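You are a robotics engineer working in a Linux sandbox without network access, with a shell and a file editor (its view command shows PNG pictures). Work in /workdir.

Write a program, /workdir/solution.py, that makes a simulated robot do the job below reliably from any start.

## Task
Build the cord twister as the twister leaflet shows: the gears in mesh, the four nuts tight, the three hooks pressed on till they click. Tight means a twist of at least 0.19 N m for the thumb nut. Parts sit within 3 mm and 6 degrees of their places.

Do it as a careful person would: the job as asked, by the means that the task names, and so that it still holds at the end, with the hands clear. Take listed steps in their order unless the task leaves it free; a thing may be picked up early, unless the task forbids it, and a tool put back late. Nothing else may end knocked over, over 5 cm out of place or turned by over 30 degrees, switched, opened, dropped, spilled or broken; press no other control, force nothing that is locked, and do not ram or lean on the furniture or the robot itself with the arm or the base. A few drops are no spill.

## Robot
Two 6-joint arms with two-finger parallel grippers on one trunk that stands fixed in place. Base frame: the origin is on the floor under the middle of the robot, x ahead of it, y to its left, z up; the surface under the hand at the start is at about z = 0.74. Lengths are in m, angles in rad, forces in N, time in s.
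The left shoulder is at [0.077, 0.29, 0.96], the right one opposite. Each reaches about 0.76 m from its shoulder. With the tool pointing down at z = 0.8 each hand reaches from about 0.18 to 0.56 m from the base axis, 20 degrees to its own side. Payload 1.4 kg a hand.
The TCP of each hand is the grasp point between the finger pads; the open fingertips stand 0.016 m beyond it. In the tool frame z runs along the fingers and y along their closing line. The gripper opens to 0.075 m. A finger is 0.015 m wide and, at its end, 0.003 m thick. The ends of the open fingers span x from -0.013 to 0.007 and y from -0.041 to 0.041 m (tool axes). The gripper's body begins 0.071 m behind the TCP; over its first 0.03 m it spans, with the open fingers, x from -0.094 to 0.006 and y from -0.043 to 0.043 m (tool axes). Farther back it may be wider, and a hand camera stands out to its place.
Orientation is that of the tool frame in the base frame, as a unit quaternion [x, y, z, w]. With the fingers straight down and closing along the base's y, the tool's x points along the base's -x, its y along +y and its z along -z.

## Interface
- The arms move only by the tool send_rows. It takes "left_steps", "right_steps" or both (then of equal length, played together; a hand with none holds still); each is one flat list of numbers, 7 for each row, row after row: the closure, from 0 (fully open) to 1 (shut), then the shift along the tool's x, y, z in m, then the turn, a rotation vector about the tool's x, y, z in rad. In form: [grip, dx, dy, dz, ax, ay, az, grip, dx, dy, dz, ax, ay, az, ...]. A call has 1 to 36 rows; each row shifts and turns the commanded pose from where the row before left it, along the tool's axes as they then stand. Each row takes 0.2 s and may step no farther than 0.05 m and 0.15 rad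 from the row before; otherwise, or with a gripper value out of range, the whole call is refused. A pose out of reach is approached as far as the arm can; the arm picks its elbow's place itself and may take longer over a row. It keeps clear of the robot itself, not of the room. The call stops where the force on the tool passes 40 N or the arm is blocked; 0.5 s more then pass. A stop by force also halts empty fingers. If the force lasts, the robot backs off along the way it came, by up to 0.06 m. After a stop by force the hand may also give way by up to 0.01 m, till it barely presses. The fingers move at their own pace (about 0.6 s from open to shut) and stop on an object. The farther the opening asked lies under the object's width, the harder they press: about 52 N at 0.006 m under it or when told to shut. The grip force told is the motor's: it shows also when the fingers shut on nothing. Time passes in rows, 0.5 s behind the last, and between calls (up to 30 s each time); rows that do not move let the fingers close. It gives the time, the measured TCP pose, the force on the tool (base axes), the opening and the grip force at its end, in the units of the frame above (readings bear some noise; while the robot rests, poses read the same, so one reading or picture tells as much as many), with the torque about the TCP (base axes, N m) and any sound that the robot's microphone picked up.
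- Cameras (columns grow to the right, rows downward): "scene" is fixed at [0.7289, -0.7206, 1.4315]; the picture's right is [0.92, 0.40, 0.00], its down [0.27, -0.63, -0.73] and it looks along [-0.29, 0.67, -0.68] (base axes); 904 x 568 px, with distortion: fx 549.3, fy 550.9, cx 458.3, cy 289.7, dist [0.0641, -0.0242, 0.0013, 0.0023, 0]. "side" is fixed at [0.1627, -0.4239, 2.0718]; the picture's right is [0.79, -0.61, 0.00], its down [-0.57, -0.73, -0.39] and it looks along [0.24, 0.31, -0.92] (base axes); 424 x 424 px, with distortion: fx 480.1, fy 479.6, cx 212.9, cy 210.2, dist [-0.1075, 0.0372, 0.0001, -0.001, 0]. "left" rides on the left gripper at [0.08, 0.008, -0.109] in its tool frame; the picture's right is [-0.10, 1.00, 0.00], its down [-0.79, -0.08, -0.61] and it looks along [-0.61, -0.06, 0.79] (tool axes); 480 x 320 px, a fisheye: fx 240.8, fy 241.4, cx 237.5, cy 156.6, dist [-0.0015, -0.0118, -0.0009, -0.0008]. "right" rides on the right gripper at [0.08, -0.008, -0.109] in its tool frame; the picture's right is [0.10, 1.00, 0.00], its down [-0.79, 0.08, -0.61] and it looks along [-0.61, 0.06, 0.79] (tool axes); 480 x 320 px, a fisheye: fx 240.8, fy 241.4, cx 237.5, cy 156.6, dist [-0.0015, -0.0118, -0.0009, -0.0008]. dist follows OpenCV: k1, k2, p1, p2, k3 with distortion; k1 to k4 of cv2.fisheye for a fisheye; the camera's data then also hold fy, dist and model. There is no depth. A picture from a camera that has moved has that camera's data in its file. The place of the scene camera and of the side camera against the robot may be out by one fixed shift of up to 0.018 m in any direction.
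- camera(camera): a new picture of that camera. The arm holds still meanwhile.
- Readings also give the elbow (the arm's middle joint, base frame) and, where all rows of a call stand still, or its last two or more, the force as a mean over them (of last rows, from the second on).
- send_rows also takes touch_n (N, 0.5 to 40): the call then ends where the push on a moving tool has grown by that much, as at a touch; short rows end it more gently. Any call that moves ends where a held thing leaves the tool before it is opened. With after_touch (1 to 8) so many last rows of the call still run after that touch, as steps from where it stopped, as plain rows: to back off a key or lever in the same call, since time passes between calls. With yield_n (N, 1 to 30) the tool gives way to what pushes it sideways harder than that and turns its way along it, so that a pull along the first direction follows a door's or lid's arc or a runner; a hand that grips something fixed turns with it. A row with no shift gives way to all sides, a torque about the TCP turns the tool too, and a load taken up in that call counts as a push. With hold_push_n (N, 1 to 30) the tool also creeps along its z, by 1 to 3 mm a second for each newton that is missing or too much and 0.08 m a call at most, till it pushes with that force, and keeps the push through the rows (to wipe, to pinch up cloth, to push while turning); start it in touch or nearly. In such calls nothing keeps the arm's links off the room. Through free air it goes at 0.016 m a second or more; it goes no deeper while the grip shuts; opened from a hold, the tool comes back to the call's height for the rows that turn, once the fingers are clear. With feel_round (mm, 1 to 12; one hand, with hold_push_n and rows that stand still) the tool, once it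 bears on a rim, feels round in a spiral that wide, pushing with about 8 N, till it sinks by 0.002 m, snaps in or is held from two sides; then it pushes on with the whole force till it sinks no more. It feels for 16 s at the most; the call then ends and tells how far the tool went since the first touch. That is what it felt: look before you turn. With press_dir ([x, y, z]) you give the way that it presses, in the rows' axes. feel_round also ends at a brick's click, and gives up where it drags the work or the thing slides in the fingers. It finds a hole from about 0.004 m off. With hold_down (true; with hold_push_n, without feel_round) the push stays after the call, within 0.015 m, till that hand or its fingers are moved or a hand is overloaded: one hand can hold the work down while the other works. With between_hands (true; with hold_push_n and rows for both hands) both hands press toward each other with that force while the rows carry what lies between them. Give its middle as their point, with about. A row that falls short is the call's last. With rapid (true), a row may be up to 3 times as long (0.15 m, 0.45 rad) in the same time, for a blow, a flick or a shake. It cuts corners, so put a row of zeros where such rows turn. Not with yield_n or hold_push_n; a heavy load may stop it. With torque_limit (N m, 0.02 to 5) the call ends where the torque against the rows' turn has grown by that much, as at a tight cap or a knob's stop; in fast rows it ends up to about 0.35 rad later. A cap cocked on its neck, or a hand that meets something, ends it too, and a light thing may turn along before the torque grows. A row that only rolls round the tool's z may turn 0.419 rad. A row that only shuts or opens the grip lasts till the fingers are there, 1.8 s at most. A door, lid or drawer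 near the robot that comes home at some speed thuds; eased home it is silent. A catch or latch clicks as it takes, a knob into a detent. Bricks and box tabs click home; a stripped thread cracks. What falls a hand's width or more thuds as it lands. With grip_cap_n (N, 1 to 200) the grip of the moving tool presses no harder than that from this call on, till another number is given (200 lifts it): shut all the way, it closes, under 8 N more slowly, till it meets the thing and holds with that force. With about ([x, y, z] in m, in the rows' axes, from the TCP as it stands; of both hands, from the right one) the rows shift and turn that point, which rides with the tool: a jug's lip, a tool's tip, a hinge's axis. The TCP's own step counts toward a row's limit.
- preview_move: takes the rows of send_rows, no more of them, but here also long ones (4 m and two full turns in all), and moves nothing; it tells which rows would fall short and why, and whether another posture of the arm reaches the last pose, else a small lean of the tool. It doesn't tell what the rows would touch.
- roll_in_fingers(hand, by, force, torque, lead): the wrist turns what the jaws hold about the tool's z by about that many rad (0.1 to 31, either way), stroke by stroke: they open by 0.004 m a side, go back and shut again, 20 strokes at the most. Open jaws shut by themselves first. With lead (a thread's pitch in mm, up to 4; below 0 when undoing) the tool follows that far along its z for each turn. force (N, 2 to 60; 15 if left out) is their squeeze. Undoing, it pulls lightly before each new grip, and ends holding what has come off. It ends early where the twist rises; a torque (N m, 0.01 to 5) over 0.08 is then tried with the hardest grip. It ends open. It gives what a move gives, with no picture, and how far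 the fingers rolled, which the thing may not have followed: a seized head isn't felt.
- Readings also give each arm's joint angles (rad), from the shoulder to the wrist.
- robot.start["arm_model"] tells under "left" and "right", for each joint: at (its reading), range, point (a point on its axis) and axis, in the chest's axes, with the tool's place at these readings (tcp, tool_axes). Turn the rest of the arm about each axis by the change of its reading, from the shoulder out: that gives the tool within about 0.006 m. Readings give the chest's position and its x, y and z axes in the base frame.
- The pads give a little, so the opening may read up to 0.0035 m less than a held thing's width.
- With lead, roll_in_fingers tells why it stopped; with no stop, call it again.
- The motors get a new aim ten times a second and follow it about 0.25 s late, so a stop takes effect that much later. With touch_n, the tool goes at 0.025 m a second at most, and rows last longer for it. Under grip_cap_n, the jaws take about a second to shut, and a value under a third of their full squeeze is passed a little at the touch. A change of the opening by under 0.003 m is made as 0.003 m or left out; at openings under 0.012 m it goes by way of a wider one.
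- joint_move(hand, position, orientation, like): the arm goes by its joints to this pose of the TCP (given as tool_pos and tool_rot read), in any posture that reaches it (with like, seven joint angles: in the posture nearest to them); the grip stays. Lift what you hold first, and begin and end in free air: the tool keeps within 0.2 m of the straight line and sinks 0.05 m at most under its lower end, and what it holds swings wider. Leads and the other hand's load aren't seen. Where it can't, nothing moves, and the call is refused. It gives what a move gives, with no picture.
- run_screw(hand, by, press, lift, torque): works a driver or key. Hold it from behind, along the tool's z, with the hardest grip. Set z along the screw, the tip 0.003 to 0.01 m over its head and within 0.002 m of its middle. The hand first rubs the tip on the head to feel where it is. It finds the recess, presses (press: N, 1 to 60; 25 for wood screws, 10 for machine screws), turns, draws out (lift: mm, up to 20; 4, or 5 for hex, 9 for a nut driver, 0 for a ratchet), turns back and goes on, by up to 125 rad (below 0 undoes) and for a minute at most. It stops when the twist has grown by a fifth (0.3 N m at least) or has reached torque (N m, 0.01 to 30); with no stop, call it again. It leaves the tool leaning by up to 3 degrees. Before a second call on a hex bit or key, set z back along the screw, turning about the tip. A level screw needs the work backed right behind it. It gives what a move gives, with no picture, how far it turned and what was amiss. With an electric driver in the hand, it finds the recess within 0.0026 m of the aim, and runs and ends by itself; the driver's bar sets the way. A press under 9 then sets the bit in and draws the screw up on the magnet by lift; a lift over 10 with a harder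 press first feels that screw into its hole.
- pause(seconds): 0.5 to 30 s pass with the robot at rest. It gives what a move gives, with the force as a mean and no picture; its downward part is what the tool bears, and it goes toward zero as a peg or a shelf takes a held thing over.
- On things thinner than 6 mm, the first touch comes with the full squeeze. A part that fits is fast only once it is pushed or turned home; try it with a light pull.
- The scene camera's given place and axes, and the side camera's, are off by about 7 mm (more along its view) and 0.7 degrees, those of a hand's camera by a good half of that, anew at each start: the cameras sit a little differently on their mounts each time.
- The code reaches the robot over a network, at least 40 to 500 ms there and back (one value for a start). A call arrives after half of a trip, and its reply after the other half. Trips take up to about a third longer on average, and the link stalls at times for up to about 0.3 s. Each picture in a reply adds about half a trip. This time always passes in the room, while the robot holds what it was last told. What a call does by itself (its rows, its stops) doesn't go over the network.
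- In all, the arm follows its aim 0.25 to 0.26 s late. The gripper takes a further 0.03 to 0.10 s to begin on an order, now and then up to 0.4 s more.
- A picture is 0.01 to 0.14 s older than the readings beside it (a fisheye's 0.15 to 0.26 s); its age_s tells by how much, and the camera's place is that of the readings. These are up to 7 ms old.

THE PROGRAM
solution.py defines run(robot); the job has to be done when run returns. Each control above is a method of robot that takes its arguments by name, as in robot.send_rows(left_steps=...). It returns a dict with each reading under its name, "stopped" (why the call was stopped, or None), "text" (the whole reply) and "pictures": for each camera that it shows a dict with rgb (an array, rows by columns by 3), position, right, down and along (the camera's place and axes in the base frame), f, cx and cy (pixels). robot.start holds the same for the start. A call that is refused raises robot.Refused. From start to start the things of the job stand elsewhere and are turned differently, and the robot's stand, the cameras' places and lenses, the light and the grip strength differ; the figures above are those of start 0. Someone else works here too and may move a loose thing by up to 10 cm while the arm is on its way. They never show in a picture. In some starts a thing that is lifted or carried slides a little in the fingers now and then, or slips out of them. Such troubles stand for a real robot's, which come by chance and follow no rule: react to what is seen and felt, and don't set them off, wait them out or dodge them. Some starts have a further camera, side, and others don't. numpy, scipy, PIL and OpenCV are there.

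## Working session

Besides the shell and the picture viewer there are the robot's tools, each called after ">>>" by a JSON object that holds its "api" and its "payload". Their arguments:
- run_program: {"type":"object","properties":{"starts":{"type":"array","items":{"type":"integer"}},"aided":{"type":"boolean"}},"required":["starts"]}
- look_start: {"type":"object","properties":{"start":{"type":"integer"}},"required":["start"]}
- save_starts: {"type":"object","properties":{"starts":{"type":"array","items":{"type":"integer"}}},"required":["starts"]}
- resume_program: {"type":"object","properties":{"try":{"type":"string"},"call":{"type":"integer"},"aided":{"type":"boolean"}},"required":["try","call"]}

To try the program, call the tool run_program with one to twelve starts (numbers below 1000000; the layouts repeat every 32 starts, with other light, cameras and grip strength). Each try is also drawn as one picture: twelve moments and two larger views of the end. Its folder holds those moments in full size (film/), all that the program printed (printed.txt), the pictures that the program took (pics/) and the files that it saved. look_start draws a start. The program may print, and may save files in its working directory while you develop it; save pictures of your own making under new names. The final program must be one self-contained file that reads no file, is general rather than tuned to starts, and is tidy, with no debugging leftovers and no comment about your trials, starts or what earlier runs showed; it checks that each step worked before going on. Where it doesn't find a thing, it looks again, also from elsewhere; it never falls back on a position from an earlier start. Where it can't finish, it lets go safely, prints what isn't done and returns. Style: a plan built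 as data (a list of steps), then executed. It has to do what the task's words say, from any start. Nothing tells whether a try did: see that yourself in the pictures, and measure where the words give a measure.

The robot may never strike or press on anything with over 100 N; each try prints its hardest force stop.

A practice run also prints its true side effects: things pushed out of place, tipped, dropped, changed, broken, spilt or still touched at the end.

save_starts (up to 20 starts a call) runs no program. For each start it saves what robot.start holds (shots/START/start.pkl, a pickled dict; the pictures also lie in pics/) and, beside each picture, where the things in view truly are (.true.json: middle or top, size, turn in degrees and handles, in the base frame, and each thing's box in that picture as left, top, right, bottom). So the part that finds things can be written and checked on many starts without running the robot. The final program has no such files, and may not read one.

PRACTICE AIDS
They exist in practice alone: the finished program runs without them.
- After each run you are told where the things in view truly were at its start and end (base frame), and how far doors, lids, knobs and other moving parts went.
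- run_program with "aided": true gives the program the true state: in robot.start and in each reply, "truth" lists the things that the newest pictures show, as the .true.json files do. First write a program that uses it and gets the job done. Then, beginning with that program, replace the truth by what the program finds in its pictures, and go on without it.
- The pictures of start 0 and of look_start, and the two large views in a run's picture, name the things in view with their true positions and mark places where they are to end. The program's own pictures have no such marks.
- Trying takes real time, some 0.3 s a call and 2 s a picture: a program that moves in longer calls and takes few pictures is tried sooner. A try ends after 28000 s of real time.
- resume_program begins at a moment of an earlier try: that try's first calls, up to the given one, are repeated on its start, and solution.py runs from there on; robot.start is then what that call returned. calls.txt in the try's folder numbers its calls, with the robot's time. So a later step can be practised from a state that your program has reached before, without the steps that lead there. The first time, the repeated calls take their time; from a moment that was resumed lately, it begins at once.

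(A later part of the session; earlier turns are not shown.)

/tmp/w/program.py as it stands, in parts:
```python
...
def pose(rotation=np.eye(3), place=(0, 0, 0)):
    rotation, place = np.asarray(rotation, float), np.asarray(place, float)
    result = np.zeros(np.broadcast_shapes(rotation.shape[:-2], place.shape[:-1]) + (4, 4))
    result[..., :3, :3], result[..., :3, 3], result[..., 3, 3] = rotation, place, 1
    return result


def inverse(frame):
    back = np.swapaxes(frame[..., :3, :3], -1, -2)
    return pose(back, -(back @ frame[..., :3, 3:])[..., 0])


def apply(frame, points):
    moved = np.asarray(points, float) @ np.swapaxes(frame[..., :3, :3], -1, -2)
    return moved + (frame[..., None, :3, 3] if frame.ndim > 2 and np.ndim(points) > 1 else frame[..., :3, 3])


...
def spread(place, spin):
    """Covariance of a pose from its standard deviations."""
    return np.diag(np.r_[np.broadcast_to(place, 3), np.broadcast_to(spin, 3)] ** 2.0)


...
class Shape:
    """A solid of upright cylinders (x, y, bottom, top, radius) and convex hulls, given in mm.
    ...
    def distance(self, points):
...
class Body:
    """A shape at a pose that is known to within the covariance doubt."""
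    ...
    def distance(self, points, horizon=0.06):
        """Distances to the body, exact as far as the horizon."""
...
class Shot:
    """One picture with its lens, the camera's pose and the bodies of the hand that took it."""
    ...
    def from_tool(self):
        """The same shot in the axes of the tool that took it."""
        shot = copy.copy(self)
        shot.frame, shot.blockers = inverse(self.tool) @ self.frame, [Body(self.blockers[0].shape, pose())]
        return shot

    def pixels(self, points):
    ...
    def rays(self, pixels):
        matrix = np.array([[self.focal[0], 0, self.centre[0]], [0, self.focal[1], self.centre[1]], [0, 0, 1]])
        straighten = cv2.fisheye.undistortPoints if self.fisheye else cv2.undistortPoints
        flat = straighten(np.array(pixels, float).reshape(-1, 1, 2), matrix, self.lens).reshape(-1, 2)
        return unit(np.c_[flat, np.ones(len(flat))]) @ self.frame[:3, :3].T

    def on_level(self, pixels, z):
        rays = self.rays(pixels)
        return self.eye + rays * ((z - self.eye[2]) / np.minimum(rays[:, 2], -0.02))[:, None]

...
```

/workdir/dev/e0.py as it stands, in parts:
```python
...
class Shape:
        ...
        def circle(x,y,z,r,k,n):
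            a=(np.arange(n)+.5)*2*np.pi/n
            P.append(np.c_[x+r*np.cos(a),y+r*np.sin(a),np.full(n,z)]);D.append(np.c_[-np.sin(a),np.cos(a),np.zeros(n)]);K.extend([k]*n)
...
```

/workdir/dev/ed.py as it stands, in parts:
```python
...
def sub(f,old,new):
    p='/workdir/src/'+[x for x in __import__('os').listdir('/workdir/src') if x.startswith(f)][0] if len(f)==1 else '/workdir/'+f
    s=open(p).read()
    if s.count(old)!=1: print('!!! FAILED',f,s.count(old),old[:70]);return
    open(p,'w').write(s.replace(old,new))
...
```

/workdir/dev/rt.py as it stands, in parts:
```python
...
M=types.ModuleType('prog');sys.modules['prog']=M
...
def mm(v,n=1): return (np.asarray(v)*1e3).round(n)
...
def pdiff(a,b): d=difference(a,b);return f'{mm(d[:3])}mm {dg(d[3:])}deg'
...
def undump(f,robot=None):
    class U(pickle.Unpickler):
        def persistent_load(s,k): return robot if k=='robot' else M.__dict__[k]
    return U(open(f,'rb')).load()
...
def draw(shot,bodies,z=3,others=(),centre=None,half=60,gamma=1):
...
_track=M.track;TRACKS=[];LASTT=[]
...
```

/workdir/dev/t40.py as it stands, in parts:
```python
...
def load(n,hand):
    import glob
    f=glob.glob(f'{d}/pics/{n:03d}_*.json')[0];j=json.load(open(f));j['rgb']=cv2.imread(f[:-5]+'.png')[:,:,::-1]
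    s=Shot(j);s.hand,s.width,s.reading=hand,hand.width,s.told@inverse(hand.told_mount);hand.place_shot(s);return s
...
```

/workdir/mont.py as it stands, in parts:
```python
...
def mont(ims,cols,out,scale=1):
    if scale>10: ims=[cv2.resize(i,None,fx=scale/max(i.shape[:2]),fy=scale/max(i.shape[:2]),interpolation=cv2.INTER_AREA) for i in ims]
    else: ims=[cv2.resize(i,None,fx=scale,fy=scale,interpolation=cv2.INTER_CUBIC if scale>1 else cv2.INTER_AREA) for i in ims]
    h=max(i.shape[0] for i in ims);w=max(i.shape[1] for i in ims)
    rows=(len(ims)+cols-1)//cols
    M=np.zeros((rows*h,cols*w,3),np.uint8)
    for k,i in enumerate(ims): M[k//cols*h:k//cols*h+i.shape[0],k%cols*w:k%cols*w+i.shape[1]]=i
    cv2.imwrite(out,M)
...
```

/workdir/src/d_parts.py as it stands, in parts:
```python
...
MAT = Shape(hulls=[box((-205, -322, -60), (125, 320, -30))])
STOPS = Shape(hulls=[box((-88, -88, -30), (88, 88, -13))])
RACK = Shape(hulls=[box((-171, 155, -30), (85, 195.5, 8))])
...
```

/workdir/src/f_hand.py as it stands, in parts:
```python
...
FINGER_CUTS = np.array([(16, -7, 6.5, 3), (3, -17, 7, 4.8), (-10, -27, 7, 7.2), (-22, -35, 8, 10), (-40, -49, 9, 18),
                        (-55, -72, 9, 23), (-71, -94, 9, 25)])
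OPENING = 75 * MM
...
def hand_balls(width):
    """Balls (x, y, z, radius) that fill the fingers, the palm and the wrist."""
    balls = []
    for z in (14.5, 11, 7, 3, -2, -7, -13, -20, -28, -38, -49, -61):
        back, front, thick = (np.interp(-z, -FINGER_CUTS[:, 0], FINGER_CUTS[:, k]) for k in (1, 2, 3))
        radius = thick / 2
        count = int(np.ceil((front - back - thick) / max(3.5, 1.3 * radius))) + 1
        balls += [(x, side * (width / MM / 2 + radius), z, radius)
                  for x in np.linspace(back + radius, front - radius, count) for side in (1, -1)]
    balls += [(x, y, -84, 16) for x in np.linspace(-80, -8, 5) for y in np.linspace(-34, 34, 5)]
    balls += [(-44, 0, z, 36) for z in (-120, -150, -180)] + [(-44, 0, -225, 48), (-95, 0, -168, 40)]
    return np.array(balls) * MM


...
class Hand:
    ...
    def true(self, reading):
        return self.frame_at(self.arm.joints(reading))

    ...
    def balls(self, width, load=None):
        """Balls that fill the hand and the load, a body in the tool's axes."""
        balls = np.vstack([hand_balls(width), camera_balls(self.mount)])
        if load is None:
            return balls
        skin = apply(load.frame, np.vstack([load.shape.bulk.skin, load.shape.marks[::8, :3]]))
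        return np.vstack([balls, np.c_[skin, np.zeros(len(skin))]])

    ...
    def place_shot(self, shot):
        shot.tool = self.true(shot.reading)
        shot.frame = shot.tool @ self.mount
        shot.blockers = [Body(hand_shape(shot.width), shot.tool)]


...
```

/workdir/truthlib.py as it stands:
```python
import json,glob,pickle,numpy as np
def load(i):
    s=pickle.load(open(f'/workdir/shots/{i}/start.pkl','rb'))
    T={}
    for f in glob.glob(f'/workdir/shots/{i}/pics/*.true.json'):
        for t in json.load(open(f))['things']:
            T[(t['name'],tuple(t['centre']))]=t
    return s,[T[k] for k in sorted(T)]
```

```bash
cd /workdir && awk '/== checkpoint 2 /{p=1} p' runs/033_start3/log.txt | sed 's/  */ /g; s/\[ /[/g; s/ \]/]/g' | cut -c1-200 | sed -n 1,48p; ls runs/033_start3 runs/033_start3/film
```

```text
== checkpoint 2 call 148 fetch the parts from behind the base real 391 cpu 73 MB 470
 PLAN thumb nut at [692. 77. 755.] spots 0 0.1s -> None
 PLAN thumb nut at [692. 77. 755.] spots 0 0.1s -> None
 PUSH thumb nut at [103. -42. -23.] 3s left gap 0.075 tilt 48.0 q [-18. 72. 47. 14. -11. -6.] by [-0. -30. 0.]
#149 t=351.5 send_rows r 19 p=[282.6 -432.9 980.9] F=[1.2, 0.6, -1.8] T=[-0.04, -0.03, 0.01] w=75.0 g=0.1 
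#150 t=356.5 send_rows l 21 p=[671.9 64. 814.4] F=[0.5, -0.5, 0.2] T=[-0.01, 0.01, 0.0] w=75.0 g=0.0 
#151 camera left
 track35 NUT sc 0.00 sh 0.00 moved [0. 0. 0.]mm [0. 0. 0.]deg sd [3. 3. 3.5] at [691.7 76.6 747.9]
#152 t=359.2 send_rows l 7 p=[671.9 63.4 780.] F=[-0.6, 0.4, 0.2] T=[0.03, 0.03, -0.01] w=75.0 g=0.0 
#153 t=362.0 send_rows l 10 p=[673. 29. 780.3] F=[-2.5, 1.4, 0.2] T=[0.03, 0.0, -0.03] w=75.0 g=0.0 
#154 t=364.4 send_rows l 8 p=[671.6 33. 811.3] F=[-1.0, -0.3, -0.1] T=[0.02, -0.01, 0.0] w=75.0 g=0.1 
#155 t=368.3 send_rows l 15 p=[659.3 30.8 860.] F=[1.5, -0.3, -0.2] T=[0.01, 0.01, 0.05] w=75.0 g=0.1 
#156 camera left
#157 t=374.0 send_rows l 21 p=[286.3 421.6 978.7] F=[0.2, 0.2, 1.1] T=[0.0, 0.01, -0.01] w=75.0 g=0.0 
#158 t=380.0 send_rows r 26 p=[654.9 37.3 887.9] F=[1.6, 1.2, -0.3] T=[-0.03, 0.03, -0.03] w=75.0 g=0.0 
#159 camera right
 IDENT ov[36, 37] thumb nut at [692. 51. 754.] asked [692. 47. 756.] sc 0.82 tilt 3.0 head -12.0 2.7s TRUE [-0. -3. 1.] tilt 0 yaw -173.0
 PLAN thumb nut at [692. 51. 755.] spots 0 0.1s -> None
 PLAN thumb nut at [692. 51. 755.] spots 0 0.1s -> None
 PUSH thumb nut at [104. -68. -23.] 4s left gap 0.075 tilt 51.0 q [-20. 77. 38. 15. -3. -37.] by [-5. -19. 0.]
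#160 t=393.1 send_rows r 23 p=[282.4 -433.6 980.9] F=[0.3, 0.0, 0.4] T=[0.01, -0.02, 0.0] w=75.0 g=0.0 
#161 t=398.6 send_rows l 23 p=[695.5 39. 824.3] F=[-0.6, 0.6, 0.6] T=[0.0, 0.04, -0.02] w=75.0 g=0.1 
#162 camera left
 track38 NUT sc 0.69 sh 0.18 moved [-0. -1. -0.1]mm [-0. 0. 0.]deg sd [2.7 1. 1.4] at [692.6 49.7 747.8]
#163 t=401.4 send_rows l 7 p=[695. 38.8 794.7] F=[-4.2, 2.5, 5.3] T=[0.03, 0.04, -0.08] w=75.0 g=0.0 
#164 t=402.8 send_rows l 3 p=[694.2 38. 793.] F=[-10.0, 5.7, 10.8] T=[-0.01, 0.09, -0.09] w=75.0 g=0.0 
#165 t=405.2 send_rows l 8 p=[693.2 34.8 791.2] F=[-9.7, 16.2, 15.0] T=[-0.41, 0.38, -0.58] w=75.0 g=0.1 
#166 t=407.6 send_rows l 8 p=[690.2 16.9 819.] F=[0.0, 0.3, 0.3] T=[0.05, -0.02, -0.03] w=75.0 g=0.0 
#167 t=413.4 send_rows l 24 p=[286. 422.3 981.1] F=[1.4, 0.8, -0.3] T=[-0.01, -0.01, 0.06] w=75.0 g=0.0 
#168 t=419.2 send_rows r 25 p=[649.9 24.4 887.6] F=[1.0, -0.5, 0.5] T=[-0.02, 0.0, -0.01] w=75.0 g=0.1 
#169 camera right
#170 t=425.3 send_rows r 23 p=[281.9 -433.3 981.9] F=[0.8, -0.1, 0.8] T=[-0.02, -0.02, 0.04] w=75.0 g=0.0 
#171 t=431.1 send_rows l 25 p=[647.1 54.3 888.] F=[-1.8, 0.0, 1.1] T=[0.01, 0.02, 0.03] w=75.0 g=0.1 
#172 camera left
 IDENT ov[39, 40] thumb nut at [691. 49. 755.] asked [687. 31. 756.] sc 0.85 tilt 4.0 head 10.0 2.1s TRUE [1. -2. 0.] tilt 0 yaw -173.0
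 PLAN thumb nut at [691. 49. 755.] spots 0 0.1s -> None
 PLAN thumb nut at [691. 49. 755.] spots 0 0.1s -> None
 PUSH thumb nut at [102. -70. -23.] 4s left gap 0.075 tilt 48.0 q [-20. 76. 40. 18. -11. -6.] by [-0. -10. 0.]
#173 t=445.2 send_rows l 29 p=[670.4 37.9 814.3] F=[-2.1, 0.5, -0.3] T=[0.06, 0.01, 0.01] w=75.0 g=0.1 
#174 camera left
 track41 NUT sc 0.00 sh 0.00 moved [0. 0. 0.]mm [0. 0. 0.]deg sd [3. 3. 3.5] at [691.1 48.7 747.9]
#175 t=447.9 send_rows l 7 p=[669.1 36.5 779.7] F=[0.3, -1.0, -1.0] T=[0.0, 0.03, 0.03] w=75.0 g=0.1 
#176 t=449.9 send_rows l 6 p=[670.1 26.4 778.8] F=[-3.3, 4.2, 2.4] T=[-0.12, -0.07, -0.07] w=75.0 g=0.0 
#177 t=452.3 send_rows l 8 p=[670.4 26.8 811.6] F=[-0.2, -0.7, 0.0] T=[-0.01, 0.03, 0.04] w=75.0 g=0.1 
#178 t=456.1 send_rows l 14 p=[657.5 24.9 860.4] F=[1.4, -0.8, -1.0] T=[0.0, 0.0, 0.03] w=75.0 g=0.1 
#179 camera left
#180 t=461.7 send_rows l 21 p=[284.8 422.8 980.7] F=[1.3, 0.7, 1.6] T=[-0.02, 0.0, 0.0] w=75.0 g=0.0 
#181 t=467.3 send_rows r 24 p=[650.7 40.8 889.8] F=[-2.4, -1.6, 0.3] T=[0.01, -0.02, 0.0] w=75.0 g=0.1 
runs/033_start3:
calls.txt
cp_0.pkl
cp_1.pkl
cp_2.pkl
cp_3e.pkl
film
film.png
id
log.txt
ov
pics
printed.txt
program.py
solution.py

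runs/033_start3/film:
00_0s.png
01_25s.png
02_50s.png
03_82s.png
04_106s.png
05_139s.png
06_175s.png
07_225s.png
08_286s.png
09_399s.png
10_517s.png
11_620s.png
```

```bash
cd /workdir && ls runs/033_start3/pics | tail -30; python - <<'E'
import cv2,glob
fs=sorted(glob.glob('runs/033_start3/pics/*.png'))
print(len(fs))
E
cat mont.py; cat dev/off.py dev/mock.py dev/t48.py dev/t45.py
```

```text
214_left.json
214_left.png
219_left.json
219_left.png
222_right.json
222_right.png
226_left.json
226_left.png
232_left.json
232_left.png
234_left.json
234_left.png
237_left.json
237_left.png
243_left.json
243_left.png
245_left.json
245_left.png
248_left.json
248_left.png
256_left.json
256_left.png
258_left.json
258_left.png
261_left.json
261_left.png
267_left.json
267_left.png
270_right.json
270_right.png
93
import sys,cv2,numpy as np
def mont(ims,cols,out,scale=1):
    if scale>10: ims=[cv2.resize(i,None,fx=scale/max(i.shape[:2]),fy=scale/max(i.shape[:2]),interpolation=cv2.INTER_AREA) for i in ims]
    else: ims=[cv2.resize(i,None,fx=scale,fy=scale,interpolation=cv2.INTER_CUBIC if scale>1 else cv2.INTER_AREA) for i in ims]
    h=max(i.shape[0] for i in ims);w=max(i.shape[1] for i in ims)
    rows=(len(ims)+cols-1)//cols
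    M=np.zeros((rows*h,cols*w,3),np.uint8)
    for k,i in enumerate(ims): M[k//cols*h:k//cols*h+i.shape[0],k%cols*w:k%cols*w+i.shape[1]]=i
    cv2.imwrite(out,M)
if __name__=='__main__':
    ims=[]
    for f in sys.argv[3:]:
        i=cv2.imread(f)
        if not f.endswith('.jpg'): cv2.putText(i,f.split('/')[-1][:-4],(3,14),0,.5,(0,255,255),1)
        ims.append(i)
    mont(ims,int(sys.argv[1]),'/workdir/v/m.png',float(sys.argv[2]))
import os;os.makedirs('/tmp/w',exist_ok=True);os.chdir('/tmp/w')
exec(open('/workdir/dev/rt.py').read())
def upright_crop(s,c,half,n=200,gamma=.75):
    w=unit(c-s.eye);r=unit(np.cross(w,UP));d=np.cross(w,r)
    xs=np.linspace(-half,half,n);Y,X=np.meshgrid(xs,xs,indexing='ij')
    im=s.sample(s.pixels(c+X[...,None]*r+Y[...,None]*d),s.rgb,cv2.INTER_CUBIC)[:,:,::-1].copy()
    im=(255*(im/255.)**gamma).astype(np.uint8)
    cv2.putText(im,'%d'%np.degrees(np.arcsin(-w[2])),(2,12),0,.4,(0,255,255));return im
exec(open('/workdir/dev/off.py').read())
import truthlib
def mock(i):
    st,T=truthlib.load(i);cell=Builder(type('r',(),{'start':st}))
    cv=np.array([t for t in T if t['name']=='gear cover'][0]['centre'])
    cell.set_base(Body(BASE,pose(place=[cv[0]-.035,cv[1]+.224,PLATE_LEVEL])))
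    cell.fixtures[-1]=Body(LEAFLET,cell.base.frame@pose(place=LEAFLET_PLACE))
    for h in cell.hands: h.command=h.reading=cell.rest_pose(h)
    for t in T:
        k=KINDS_BY[t['name']];R=about('z',np.radians(t['yaw']+(90 if k is LID else 0)))@about('y',np.radians(t['tilt']))
        F=pose(R,np.array(t['centre'])-R@k.shape.middle)
        p=Part(k,F,spread(.001,.01))
        if t['tilt']>3:
            low=apply(F,k.shape.skin)[:,2].min();lv=min((TABLE_LEVEL,MAT_LEVEL,.786),key=lambda v:abs(v-low))
            if abs(lv-low)<.0045: p.frame=shifted(F,UP*(lv-low))
        cell.parts.append(p)
    cell.beware()
    return cell
def tilt(T): return int(round(np.degrees(np.arctan2(-T[2,0],-T[2,2]))))
def local(cell,p): return mm(apply(inverse(cell.base.frame),p.middle),0)[:2].astype(int).tolist()
def pickable(cell,p):
    axes=p.frame[:3,:3];level=np.arctan2(-axes[2,1],-axes[2,0]) if abs(axes[2,2])<.99 else 0.
    try: s=Stances(cell.hands,p.kind,spins(p.frame,level),p.kind.grasps,p.kind.widths)
    except Exception as e: return None
    c=s.cost+p.kind.flaws[s.grasp];o=np.argsort(c)
    for ch in np.array_split(o,1+len(o)//200):
        if len(ch): s.check(ch,lambda h:cell.obstacles(h,[p]))
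        c=np.where(s.checked,s.cost+p.kind.flaws[s.grasp],np.inf)
        if np.isfinite(c).any(): return round(c.min(),1),tilt(s.tools[c.argmin()])
    return None
exec(open('/workdir/dev/mock.py').read())
def rollof(h,T): return int(dg(h.joints(T)[5]))
for i in map(int,sys.argv[1:]):
    cell=mock(i);tw=Body(TWISTER,cell.base.frame);out=[]
    for p in list(cell.parts):
        if p.kind in(LID,PINION) or local(cell,p)[0]<0 or is_easy(cell.grip_on(p,[tw])): continue
        o=f'{p.kind.name[-4:]}{local(cell,p)}'
        for n in range(14):
            if n and is_easy(cell.grip_on(p,[tw])): o+=' OK';break
            m=cell.grip_on(p,[q for q in cell.parts if q is not p])
            if is_easy(m): o+=f' PICK{m.cost:.0f}';cell.parts.remove(p);break
            t0=time.time();f=plan_push(cell,p)
            if f is None: o+=f' STUCK({m and round(m.cost)}) {time.time()-t0:.0f}s';break
            h,gap,T,sh=f;p.frame=shifted(p.frame,sh);h.tried.append(T)
            low=apply(p.frame,p.shape.skin)[:,2].min();p.frame=shifted(p.frame,UP*min(0,bench_level(cell.base,p.middle)-low))
            o+=f' >{local(cell,p)}{h.side[0]}t{int(dg(np.arccos(-T[2,2])))}r{rollof(h,T)}g{gap*1e3:.0f}:{time.time()-t0:.0f}s'
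        else: o+=' ENDLESS'
        out.append(o)
    print(i,' | '.join(out).replace(', ',','),flush=True)
exec(open('/workdir/dev/mock.py').read())
for i in map(int,sys.argv[1:]):
    cell=mock(i);o=[]
    for p in cell.parts:
        r=pickable(cell,p)
        if r is None or r[0]>3: o.append(f'{p.kind.name[-4:]}{local(cell,p)} t{round(dg(np.arccos(p.frame[2,2])))} d{min(np.hypot(*(p.middle-h.arm.root)[:2]) for h in cell.hands)*100:.0f} {r}')
    print(i,mm(cell.base.frame[:2,3],0).astype(int).tolist(),' | '.join(o),flush=True)
```

```bash
cd /workdir && python mont.py 4 330 runs/033_start3/ov/03[6-9].jpg runs/033_start3/ov/04[2356].jpg runs/033_start3/ov/05[1245].jpg
```

```text
(no output)
```

View /workdir/v/m.png

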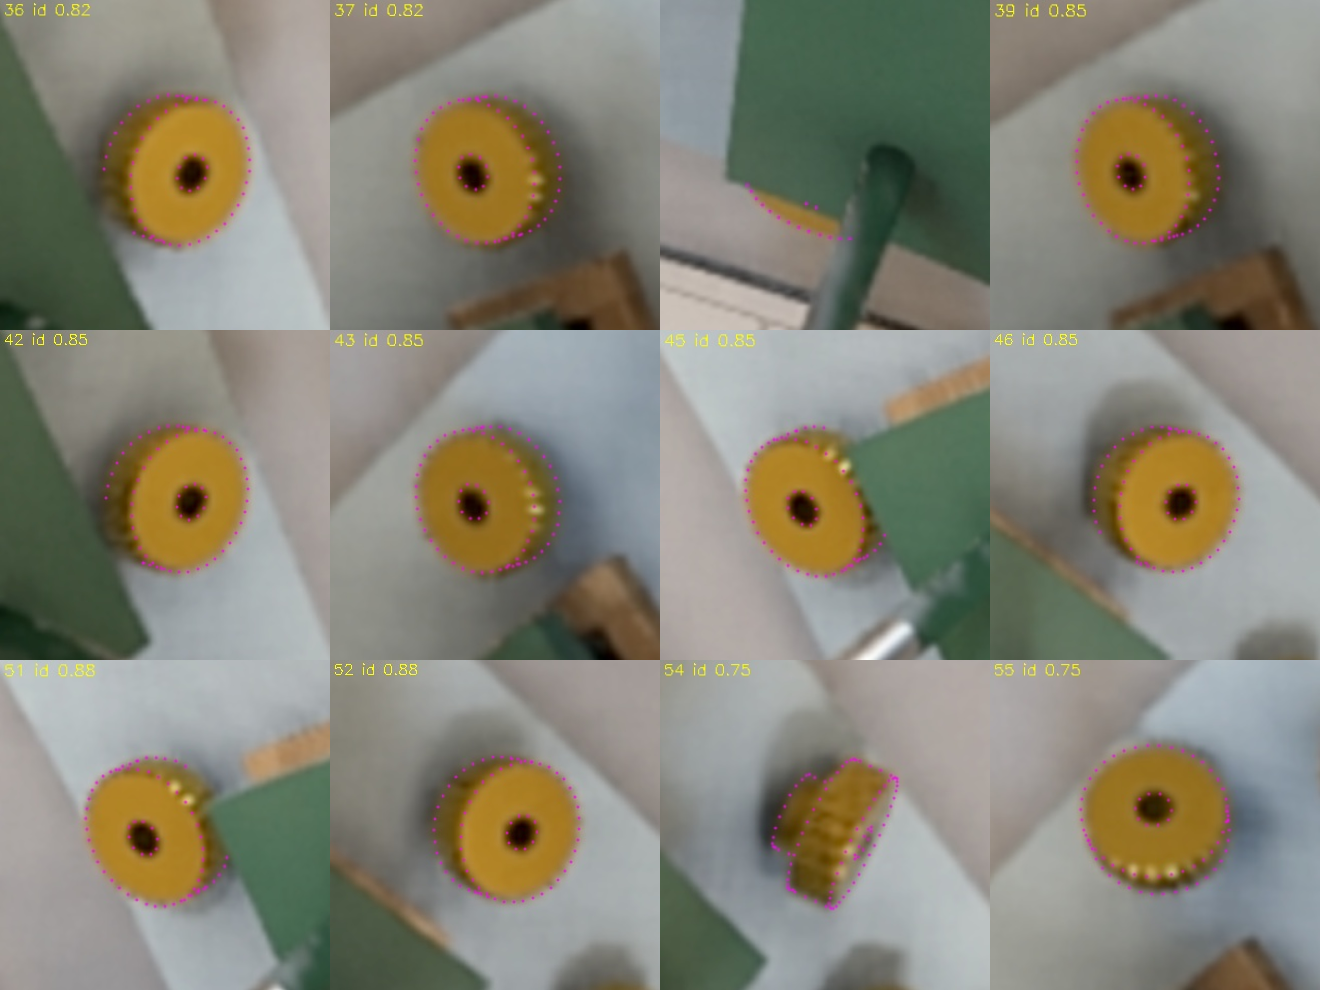

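```bash
cd /workdir && cat > dev/t50.py <<'E'
exec(open('/workdir/dev/off.py').read())
c=undump('/workdir/runs/033_start3/cp_3e.pkl')
ims=[]
def wire(im,shot,F,lo,hi,z,col):
    C=box(lo,hi)*MM
    for i in range(8):
        for j in range(i):
            if (C[i]!=C[j]).sum()==1:
                u=(shot.pixels(apply(F,np.linspace(C[i],C[j],60)))+.5)*z-.5
                for p in u: cv2.circle(im,tuple(np.int32(np.round(p))),0,col,-1)
for n in (39,42,45,51):
    kind,place,level,shots,others,T=undump(f'/workdir/runs/033_start3/id/{n:03d}.pkl')
    for s in shots[:2]:
        b=_track(Body(BASE,c.base.frame,spread(.002,.005)),s)[0]
        z=4;im=cv2.resize(s.rgb[:,:,::-1],None,fx=z,fy=z,interpolation=cv2.INTER_CUBIC)
        wire(im,s,b.frame,(-88,-88,-30),(88,88,-13),z,(255,0,255))
        wire(im,s,b.frame,(-78,-78,-8),(78,78,0),z,(0,255,255))
        u=s.pixels(apply(b.frame,np.array([80,-75,-20])*MM))*z
        ims.append(cv2.getRectSubPix(im,(440,440),tuple(u)))
mont(ims[:6],3,'/workdir/v/m.png')
E
python dev/t50.py
```

```text
(no output)
```

View /workdir/v/m.png

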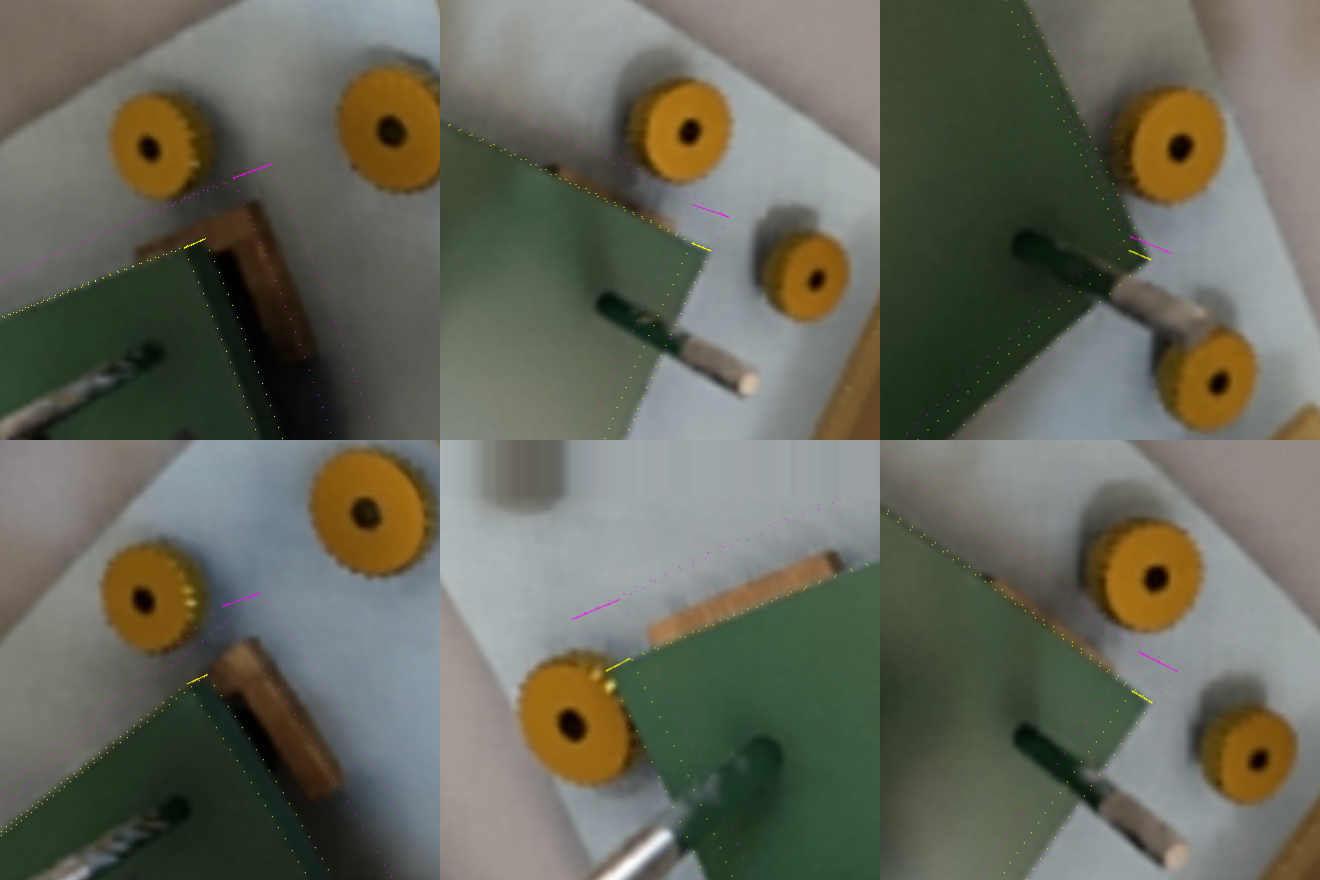

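```bash
cd /workdir && ls runs/033_start3/pics | sed -n 30,60p | tr '\n' ' '; sed -n 160,166p runs/033_start3/calls.txt | cut -c1-300; cat > dev/t51.py <<'E'
exec(open('/workdir/dev/off.py').read())
import json
def shot_of(run,n):
    f=glob.glob(f'/workdir/runs/{run}/pics/{n:03d}_*.png')[0];j=json.load(open(f[:-3]+'json'));j['rgb']=cv2.imread(f)[:,:,::-1].copy()
    return Shot(j),f.split('_')[-1][:-4]
def placed(c,run,n,width):
    s,side=shot_of(run,n);h=c.hands[side=='right'];s.hand,s.width,s.reading=h,width,s.told@inverse(h.told_mount);h.place_shot(s);return s
if __name__=='__main__':
  c=undump('/workdir/runs/033_start3/cp_2.pkl');h=c.hands[0]
  for n,ps,gap in ((162,[(695,38.8,794.7),(694.2,38,793),(693.2,34.8,791.2)],.075),(174,[(669.1,36.5,779.7),(670.1,26.4,778.8)],.075)):
    s=placed(c,'033_start3',n,gap)
    for p in ps:
        T=h.true(pose(s.reading[:3,:3],np.array(p)*MM));B=h.balls(gap);P=apply(T,B[:,:3])
        o=[]
        for b in c.fixtures+c.parts:
            d=b.distance(P)-B[:,3]
            if d.min()<.008: o.append(f"{[k for k,v in M.__dict__.items() if v is b.shape]} {mm(d.min())} ball {mm(B[d.argmin()],0)} at {mm(apply(inverse(c.base.frame),P[d.argmin()]),0)}")
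        print(n,p,*o,sep='\n   ')
E
python dev/t51.py
```

```text
033_right.png 035_right.json 035_right.png 038_right.json 038_right.png 040_right.json 040_right.png 043_right.json 043_right.png 045_right.json 045_right.png 049_left.json 049_left.png 052_left.json 052_left.png 054_left.json 054_left.png 057_left.json 057_left.png 060_left.json 060_left.png 062_left.json 062_left.png 065_left.json 065_left.png 067_left.json 067_left.png 070_left.json 070_left.png 073_left.json 073_left.png 160 393.1 s send_rows
161 398.6 s send_rows
162 398.9 s camera
163 401.4 s send_rows
164 402.8 s send_rows
165 405.2 s send_rows
166 407.6 s send_rowsTraceback (most recent call last):
  File "/workdir/dev/t51.py", line 11, in <module>
    s=placed(c,'033_start3',n,gap)
  File "/workdir/dev/t51.py", line 7, in placed
    s,side=shot_of(run,n);h=c.hands[side=='right'];s.hand,s.width,s.reading=h,width,s.told@inverse(h.told_mount);h.place_shot(s);return s
           ~~~~~~~^^^^^^^
  File "/workdir/dev/t51.py", line 4, in shot_of
    f=glob.glob(f'/workdir/runs/{run}/pics/{n:03d}_*.png')[0];j=json.load(open(f[:-3]+'json'));j['rgb']=cv2.imread(f)[:,:,::-1].copy()
      ~~~~~~~~~~~~~~~~~~~~~~~~~~~~~~~~~~~~~~~~~~~~~~~~~~~~^^^
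IndexError: list index out of range
```

```bash
cd /workdir && ls runs/033_start3/pics | grep png | tail -28 | tr '\n' ' '; echo; grep camera runs/033_start3/log.txt | tail -28 | tr '\n' ' '
```

```text
169_left.png 171_left.png 173_left.png 175_left.png 179_right.png 181_right.png 183_right.png 187_left.png 192_left.png 196_right.png 200_left.png 207_right.png 211_left.png 214_left.png 219_left.png 222_right.png 226_left.png 232_left.png 234_left.png 237_left.png 243_left.png 245_left.png 248_left.png 256_left.png 258_left.png 261_left.png 267_left.png 270_right.png 
#135 camera left #137 camera left #139 camera left #141 camera left #144 camera right #146 camera right #148 camera right #151 camera left #156 camera left #159 camera right #162 camera left #169 camera right #172 camera left #174 camera left #179 camera left #182 camera right #185 camera left #191 camera left #193 camera left #195 camera left #201 camera left #203 camera left #205 camera left #213 camera left #215 camera left #217 camera left #223 camera left #226 camera right 
```

```bash
cd /workdir && python - <<'E'
s=open('dev/t51.py').read()
s=s.replace("""    f=glob.glob(f'/workdir/runs/{run}/pics/{n:03d}_*.png')[0];""","""    calls=[int(l.split()[0][1:]) for l in open(f'/workdir/runs/{run}/log.txt') if l.startswith('#') and l.split()[1]=='camera']
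    f=sorted(glob.glob(f'/workdir/runs/{run}/pics/*.png'),key=lambda f:int(os.path.basename(f).split('_')[0]))[calls.index(n)-len(calls)];""")
open('dev/t51.py','w').write(s)
E
python dev/t51.py
```

```text
162
   (695, 38.8, 794.7)
   ['STOPS'] 6.7 ball [ 4. 40. -2.  3.] at [ 98. -42.  -3.]
   ['BASE'] 3.0 ball [  3.  42. -20.   5.] at [ 85. -35.   8.]
   ['NUT'] 0.6 ball [ 5. 39. 14.  2.] at [109. -48. -14.]
162
   (694.2, 38, 793)
   ['STOPS'] 5.9 ball [ 4. 40. -2.  3.] at [ 97. -43.  -5.]
   ['BASE'] 1.7 ball [  3.  42. -20.   5.] at [ 84. -36.   6.]
   ['NUT'] -1.1 ball [ 5. 39. 14.  2.] at [108. -49. -15.]
162
   (693.2, 34.8, 791.2)
   ['STOPS'] 4.9 ball [ 4. 40. -2.  3.] at [ 96. -46.  -7.]
   ['BASE'] 0.7 ball [  3.  42. -20.   5.] at [ 83. -39.   4.]
   ['NUT'] -2.9 ball [ 5. 39. 14.  2.] at [107. -52. -17.]
174
   (669.1, 36.5, 779.7)
   ['STOPS'] 3.8 ball [ 4. 40. -2.  3.] at [ 92. -42.  -6.]
   ['BASE'] 1.2 ball [  84.   18. -107.    8.] at [-35.  -3.   9.]
   ['NUT'] -3.4 ball [ 5. 39. 14.  2.] at [101. -50. -18.]
174
   (670.1, 26.4, 778.8)
   ['STOPS'] 2.9 ball [ 4. 40. -2.  3.] at [ 93. -52.  -7.]
   ['BASE'] 0.3 ball [  84.   18. -107.    8.] at [-34. -13.   8.]
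   ['NUT'] 1.7 ball [ 5. 40.  7.  2.] at [ 98. -56. -14.]
```

```bash
cd /workdir && cat > dev/t52.py <<'E'
__name__='x';exec(open('/workdir/dev/t51.py').read())
c=undump('/workdir/runs/033_start3/cp_2.pkl');h=c.hands[0]
for n,ps,gap in ((162,[(695,38.8,794.7),(694.2,38,793),(693.2,34.8,791.2)],.075),):
    s=placed(c,'033_start3',n,gap)
    b=_track(Body(BASE,c.base.frame,spread(.002,.005)),s)[0];print(pdiff(b.frame,c.base.frame))
    for p in ps:
        T=h.true(pose(s.reading[:3,:3],np.array(p)*MM));B=h.balls(gap)
        for x,y in STUDS[:2]+STUDS[3:]:
            t=apply(inverse(T)@b.frame,np.array([x,y,54.3])*MM);d=np.linalg.norm(B[:,:3]-t,axis=1)-B[:,3]-.003
            print(p,(x,y),mm(t),mm(d.min()),mm(B[d.argmin()]))
cv2.imwrite('/workdir/v/m.png',draw(s,[b],2))
E
python dev/t52.py
```

```text
[-1.  -2.1  0.7]mm [-0.1 -0.2  0.1]deg
(695, 38.8, 794.7) (58.0, 58.0) [-39.2 103.  -96.6] 49.5 [-42.2  49.4 -61.   11.9]
(695, 38.8, 794.7) (58.0, -58.0) [  1.8  -0.3 -63.3] 3.9 [ -8.   0. -84.  16.]
(695, 38.8, 794.7) (-58.0, -58.0) [  82.5    4.9 -146.5] 11.9 [  82.9    5.5 -123.6    8. ]
(694.2, 38, 793) (58.0, 58.0) [-41.1 102.9 -97.3] 49.8 [-42.2  49.4 -61.   11.9]
(694.2, 38, 793) (58.0, -58.0) [ -0.1  -0.4 -64. ] 2.5 [ -8.   0. -84.  16.]
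(694.2, 38, 793) (-58.0, -58.0) [  80.6    4.8 -147.2] 12.7 [  82.9    5.5 -123.6    8. ]
(693.2, 34.8, 791.2) (58.0, 58.0) [-44.1 104.9 -98.6] 52.2 [-42.2  49.4 -61.   11.9]
(693.2, 34.8, 791.2) (58.0, -58.0) [ -3.1   1.6 -65.4] 0.3 [ -8.   0. -84.  16.]
(693.2, 34.8, 791.2) (-58.0, -58.0) [  77.6    6.8 -148.5] 14.5 [  82.9    5.5 -123.6    8. ]
```

View /workdir/v/m.png

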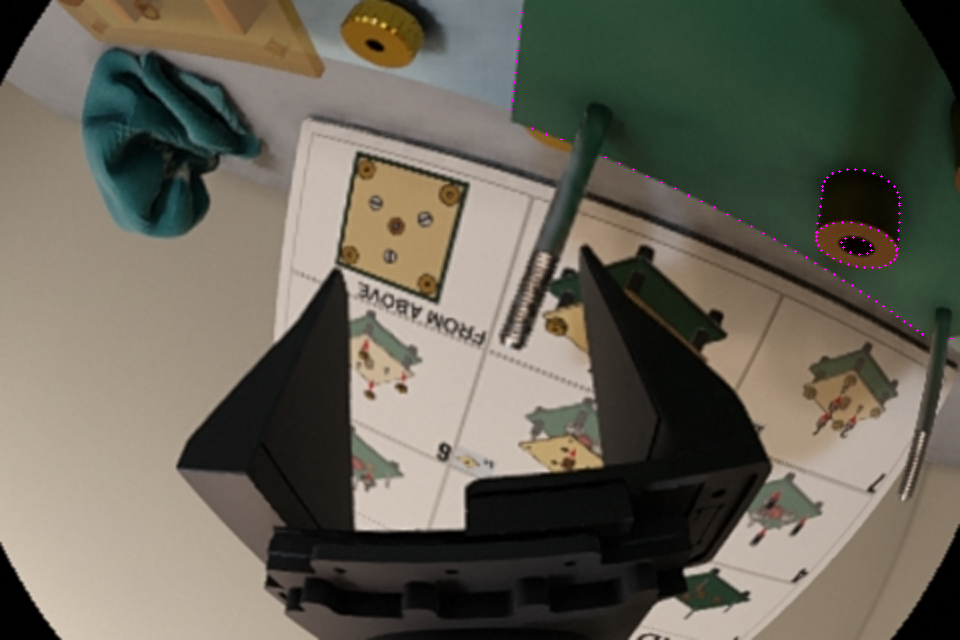

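```bash
cd /workdir && cat > dev/t53.py <<'E'
__name__='x';exec(open('/workdir/dev/t51.py').read())
c=undump('/workdir/runs/033_start3/cp_2.pkl');h=c.hands[0]
s=placed(c,'033_start3',162,.075).from_tool()
for name,u in dict(carr_far_left=(470,480),carr_far_right=(700,470),carr_near_left=(470,535),palm_left=(275,530),palm_right=(720,525),fingerL_elbow=(178,466),fingerR_elbow=(770,466),fingerL_in=(353,530),rail=(310,548),railr=(600,540)).items():
    r=s.rays(np.array(u)/2.)[0]
    print(name,[mm(s.eye+r*(x*MM-s.eye[0])/r[0],0) for x in (9,0,-10,-30)])
print(mm(s.eye))
# stop geometry
def lev(s,u,z):
    b=_track(Body(BASE,c.base.frame,spread(.002,.005)),s)[0];q=copy.copy(s);q.frame=inverse(b.frame)@s.frame
    u0=s.pixels(apply(b.frame,np.array([80,-75,-20])*MM));return mm(q.on_level(u0+(np.array(u)-220)/4,z*MM),0)[:,:2].tolist()
S=[s for n in (39,42,45,51) for s in undump(f'/workdir/runs/033_start3/id/{n:03d}.pkl')[3][:2]]
for z in (-30,-26,-22,-18,-14):
    print(z,lev(S[0],[(243,205),(305,358),(138,248)],z),lev(S[3],[(240,205),(335,350)],z),lev(S[4],[(207,185),(385,115)],z))
E
python dev/t53.py
```

```text
carr_far_left [array([  9.,   4., -66.]), array([  0.,   3., -60.]), array([-10.,   2., -53.]), array([-30.,  -0., -40.])]
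carr_far_right [array([  9.,  45., -69.]), array([  0.,  49., -64.]), array([-10.,  54., -58.]), array([-30.,  63., -46.])]
carr_near_left [array([  9.,   4., -77.]), array([  0.,   3., -72.]), array([-10.,   2., -67.]), array([-30.,  -0., -57.])]
palm_left [array([  9., -31., -76.]), array([  0., -36., -71.]), array([-10., -42., -66.]), array([-30., -54., -56.])]
palm_right [array([  9.,  45., -81.]), array([  0.,  49., -77.]), array([-10.,  54., -73.]), array([-30.,  63., -64.])]
fingerL_elbow [array([  9., -60., -63.]), array([  0., -69., -57.]), array([-10., -78., -50.]), array([-30., -98., -36.])]
fingerR_elbow [array([  9.,  59., -72.]), array([  0.,  65., -67.]), array([-10.,  72., -61.]), array([-30.,  85., -50.])]
fingerL_in [array([  9., -16., -75.]), array([  0., -20., -71.]), array([-10., -23., -65.]), array([-30., -31., -55.])]
rail [array([  9., -23., -79.]), array([ -0., -28., -75.]), array([-10., -33., -70.]), array([-30., -42., -61.])]
railr [array([  9.,  25., -80.]), array([  0.,  26., -76.]), array([-10.,  28., -71.]), array([-30.,  32., -62.])]
[  81.    11.5 -112.1]
-30 [[81.0, -76.0], [42.0, -76.0], [81.0, -39.0]] [[81.0, -75.0], [42.0, -76.0]] [[85.0, -81.0], [46.0, -81.0]]
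-26 [[81.0, -79.0], [43.0, -79.0], [81.0, -42.0]] [[81.0, -78.0], [42.0, -79.0]] [[83.0, -81.0], [45.0, -81.0]]
-22 [[81.0, -81.0], [44.0, -82.0], [81.0, -46.0]] [[80.0, -81.0], [43.0, -81.0]] [[80.0, -81.0], [43.0, -81.0]]
-18 [[81.0, -84.0], [45.0, -85.0], [81.0, -49.0]] [[80.0, -83.0], [43.0, -84.0]] [[78.0, -81.0], [42.0, -81.0]]
-14 [[81.0, -87.0], [45.0, -88.0], [81.0, -53.0]] [[79.0, -86.0], [43.0, -86.0]] [[75.0, -81.0], [40.0, -81.0]]
```

```bash
cd /workdir && mkdir -p bak/05 && cp src/*.py bak/05/ && cat dev/ed.py && python - <<'E'
exec(open('dev/ed.py').read())
sub('d','STOPS = Shape(hulls=[box((-88, -88, -30), (88, 88, -13))])','STOPS = Shape(hulls=[box((-82, -82, -30), (82, 82, -21))])')
sub('f',"""    balls += [(x, y, -84, 16) for x in np.linspace(-80, -8, 5) for y in np.linspace(-34, 34, 5)]
""","""    balls += [(x, y, -78, 17) for x in np.linspace(-80, -16, 4) for y in np.linspace(-34, 34, 5)]
    balls += [(-4, y, z, 10) for y in np.linspace(-36, 36, 9) for z in (-69, -86)]
""")
sub('f',"(-55, -72, 9, 23), (-71, -94, 9, 25)])","(-55, -72, 9, 25), (-71, -94, 9, 27)])")
E
(python dev/t45.py $(seq 0 15) > /tmp/a.txt &  python dev/t45.py $(seq 16 31) > /tmp/b.txt; wait); cat /tmp/a.txt /tmp/b.txt | sed 's/np.float64//g; s/, /,/g'
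```

```text
import sys
def sub(f,old,new):
    p='/workdir/src/'+[x for x in __import__('os').listdir('/workdir/src') if x.startswith(f)][0] if len(f)==1 else '/workdir/'+f
    s=open(p).read()
    if s.count(old)!=1: print('!!! FAILED',f,s.count(old),old[:70]);return
    open(p,'w').write(s.replace(old,new))
def cut(f,start,end,new):
    p='/workdir/src/'+[x for x in __import__('os').listdir('/workdir/src') if x.startswith(f)][0] if len(f)==1 else '/workdir/'+f
    s=open(p).read()
    if s.count(start)!=1: print('!!! FAILED',f,s.count(start),start[:70]);return
    i=s.index(start);j=s.index(end,i+1) if end else len(s)
    open(p,'w').write(s[:i]+new+s[j:])
0 [537,-33] hook[-174,322] t87 d30 None
1 [587,67] hook[55,323] t87 d59 None | hook[106,175] t90 d64 None |  nut[122,-38] t0 d70 None
2 [537,167] hook[56,335] t90 d57 None
3 [587,117] acer[-221,21] t90 d35 None |  nut[88,-129] t0 d68 None |  nut[108,-43] t0 d67 None
4 [587,117] hook[175,251] t90 d71 None
5 [437,117] 
6 [537,117] 
7 [487,117] hook[-205,133] t88 d23 None | hook[-197,192] t90 d23 None
8 [537,117] 
9 [537,-33] 
10 [537,17] hook[68,210] t90 d55 None
11 [587,117]  nut[120,-111] t0 d71 None
12 [487,17]  nut[141,-205] t90 d58 None
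13 [537,117] hook[-160,329] t88 d35 None |  nut[124,-209] t0 d64 None
14 [537,67] hook[154,226] t90 d63 None
15 [587,117] hook[123,177] t90 d65 None | hook[137,53] t88 d68 None
16 [487,167]  nut[122,-215] t0 d60 None
17 [537,17] hook[-200,249] t87 d28 None | hook[167,205] t90 d65 None
18 [487,17] hook[79,134] t90 d53 None
19 [587,117] hook[124,24] t90 d67 None
20 [537,67] 
21 [587,117] acer[-220,-220] t90 d36 None | acer[-220,37] t90 d34 None | hook[116,239] t90 d65 None |  nut[127,3] t0 d68 None
22 [487,17] hook[32,207] t90 d47 None
23 [487,117] 
24 [587,67] hook[-203,121] t87 d34 None | hook[125,213] t90 d65 None | hook[130,37] t88 d69 None
25 [537,67] hook[196,262] t90 d67 None
26 [637,117] 
27 [587,17] acer[149,-64] t90 d72 None | hook[115,184] t90 d65 None | hook[127,46] t54 d70 None |  nut[127,-230] t0 d66 None
28 [587,117] hook[98,-54] t90 d67 None | hook[107,264] t90 d64 None | hook[115,312] t90 d65 None
29 [487,67] 
30 [637,67] acer[119,-51] t0 d75 None | hook[-68,323] t87 d52 None | hook[-1,124] t90 d59 None
31 [537,67] acer[-221,-131] t90 d35 None
```

```bash
cd /workdir && python mont.py 5 260 runs/033_start19/ov/03[2-7].jpg runs/033_start24/ov/03[6-9].jpg runs/033_start24/ov/040.jpg runs/033_start27/ov/04[45].jpg runs/033_start27/ov/05[01].jpg; grep -n "drive gear" runs/033_start1/log.txt | head; ls runs/033_start1/film; cat runs/033_start1/printed.txt
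```

```text
86:  IDENT ov[2, 3] drive gear at [500. 313. 785.] asked [498. 329. 778.] sc 0.00 tilt 51.0 head -82.0 6.2s TRUE [-72.  35. -14.] tilt 54 yaw 90.0
192:  IDENT ov[35, 36] drive gear at [434. 353. 766.] asked [432. 351. 778.] sc 0.32 tilt 50.0 head 169.0 5.5s TRUE [-6. -5.  5.] tilt 54 yaw 90.0
195:  IDENT ov[37, 38, 39] drive gear at [434. 352. 769.] asked [434. 353. 778.] sc 0.49 tilt 53.0 head 161.0 7.2s TRUE [-6. -4.  2.] tilt 54 yaw 90.0
00_0s.png
01_24s.png
02_43s.png
03_72s.png
04_91s.png
05_120s.png
06_163s.png
07_211s.png
08_254s.png
09_324s.png
10_381s.png
11_477s.png
left 20 set the drive gear in push push nopush calls 198 real 527 cpu 104 MB 538
```

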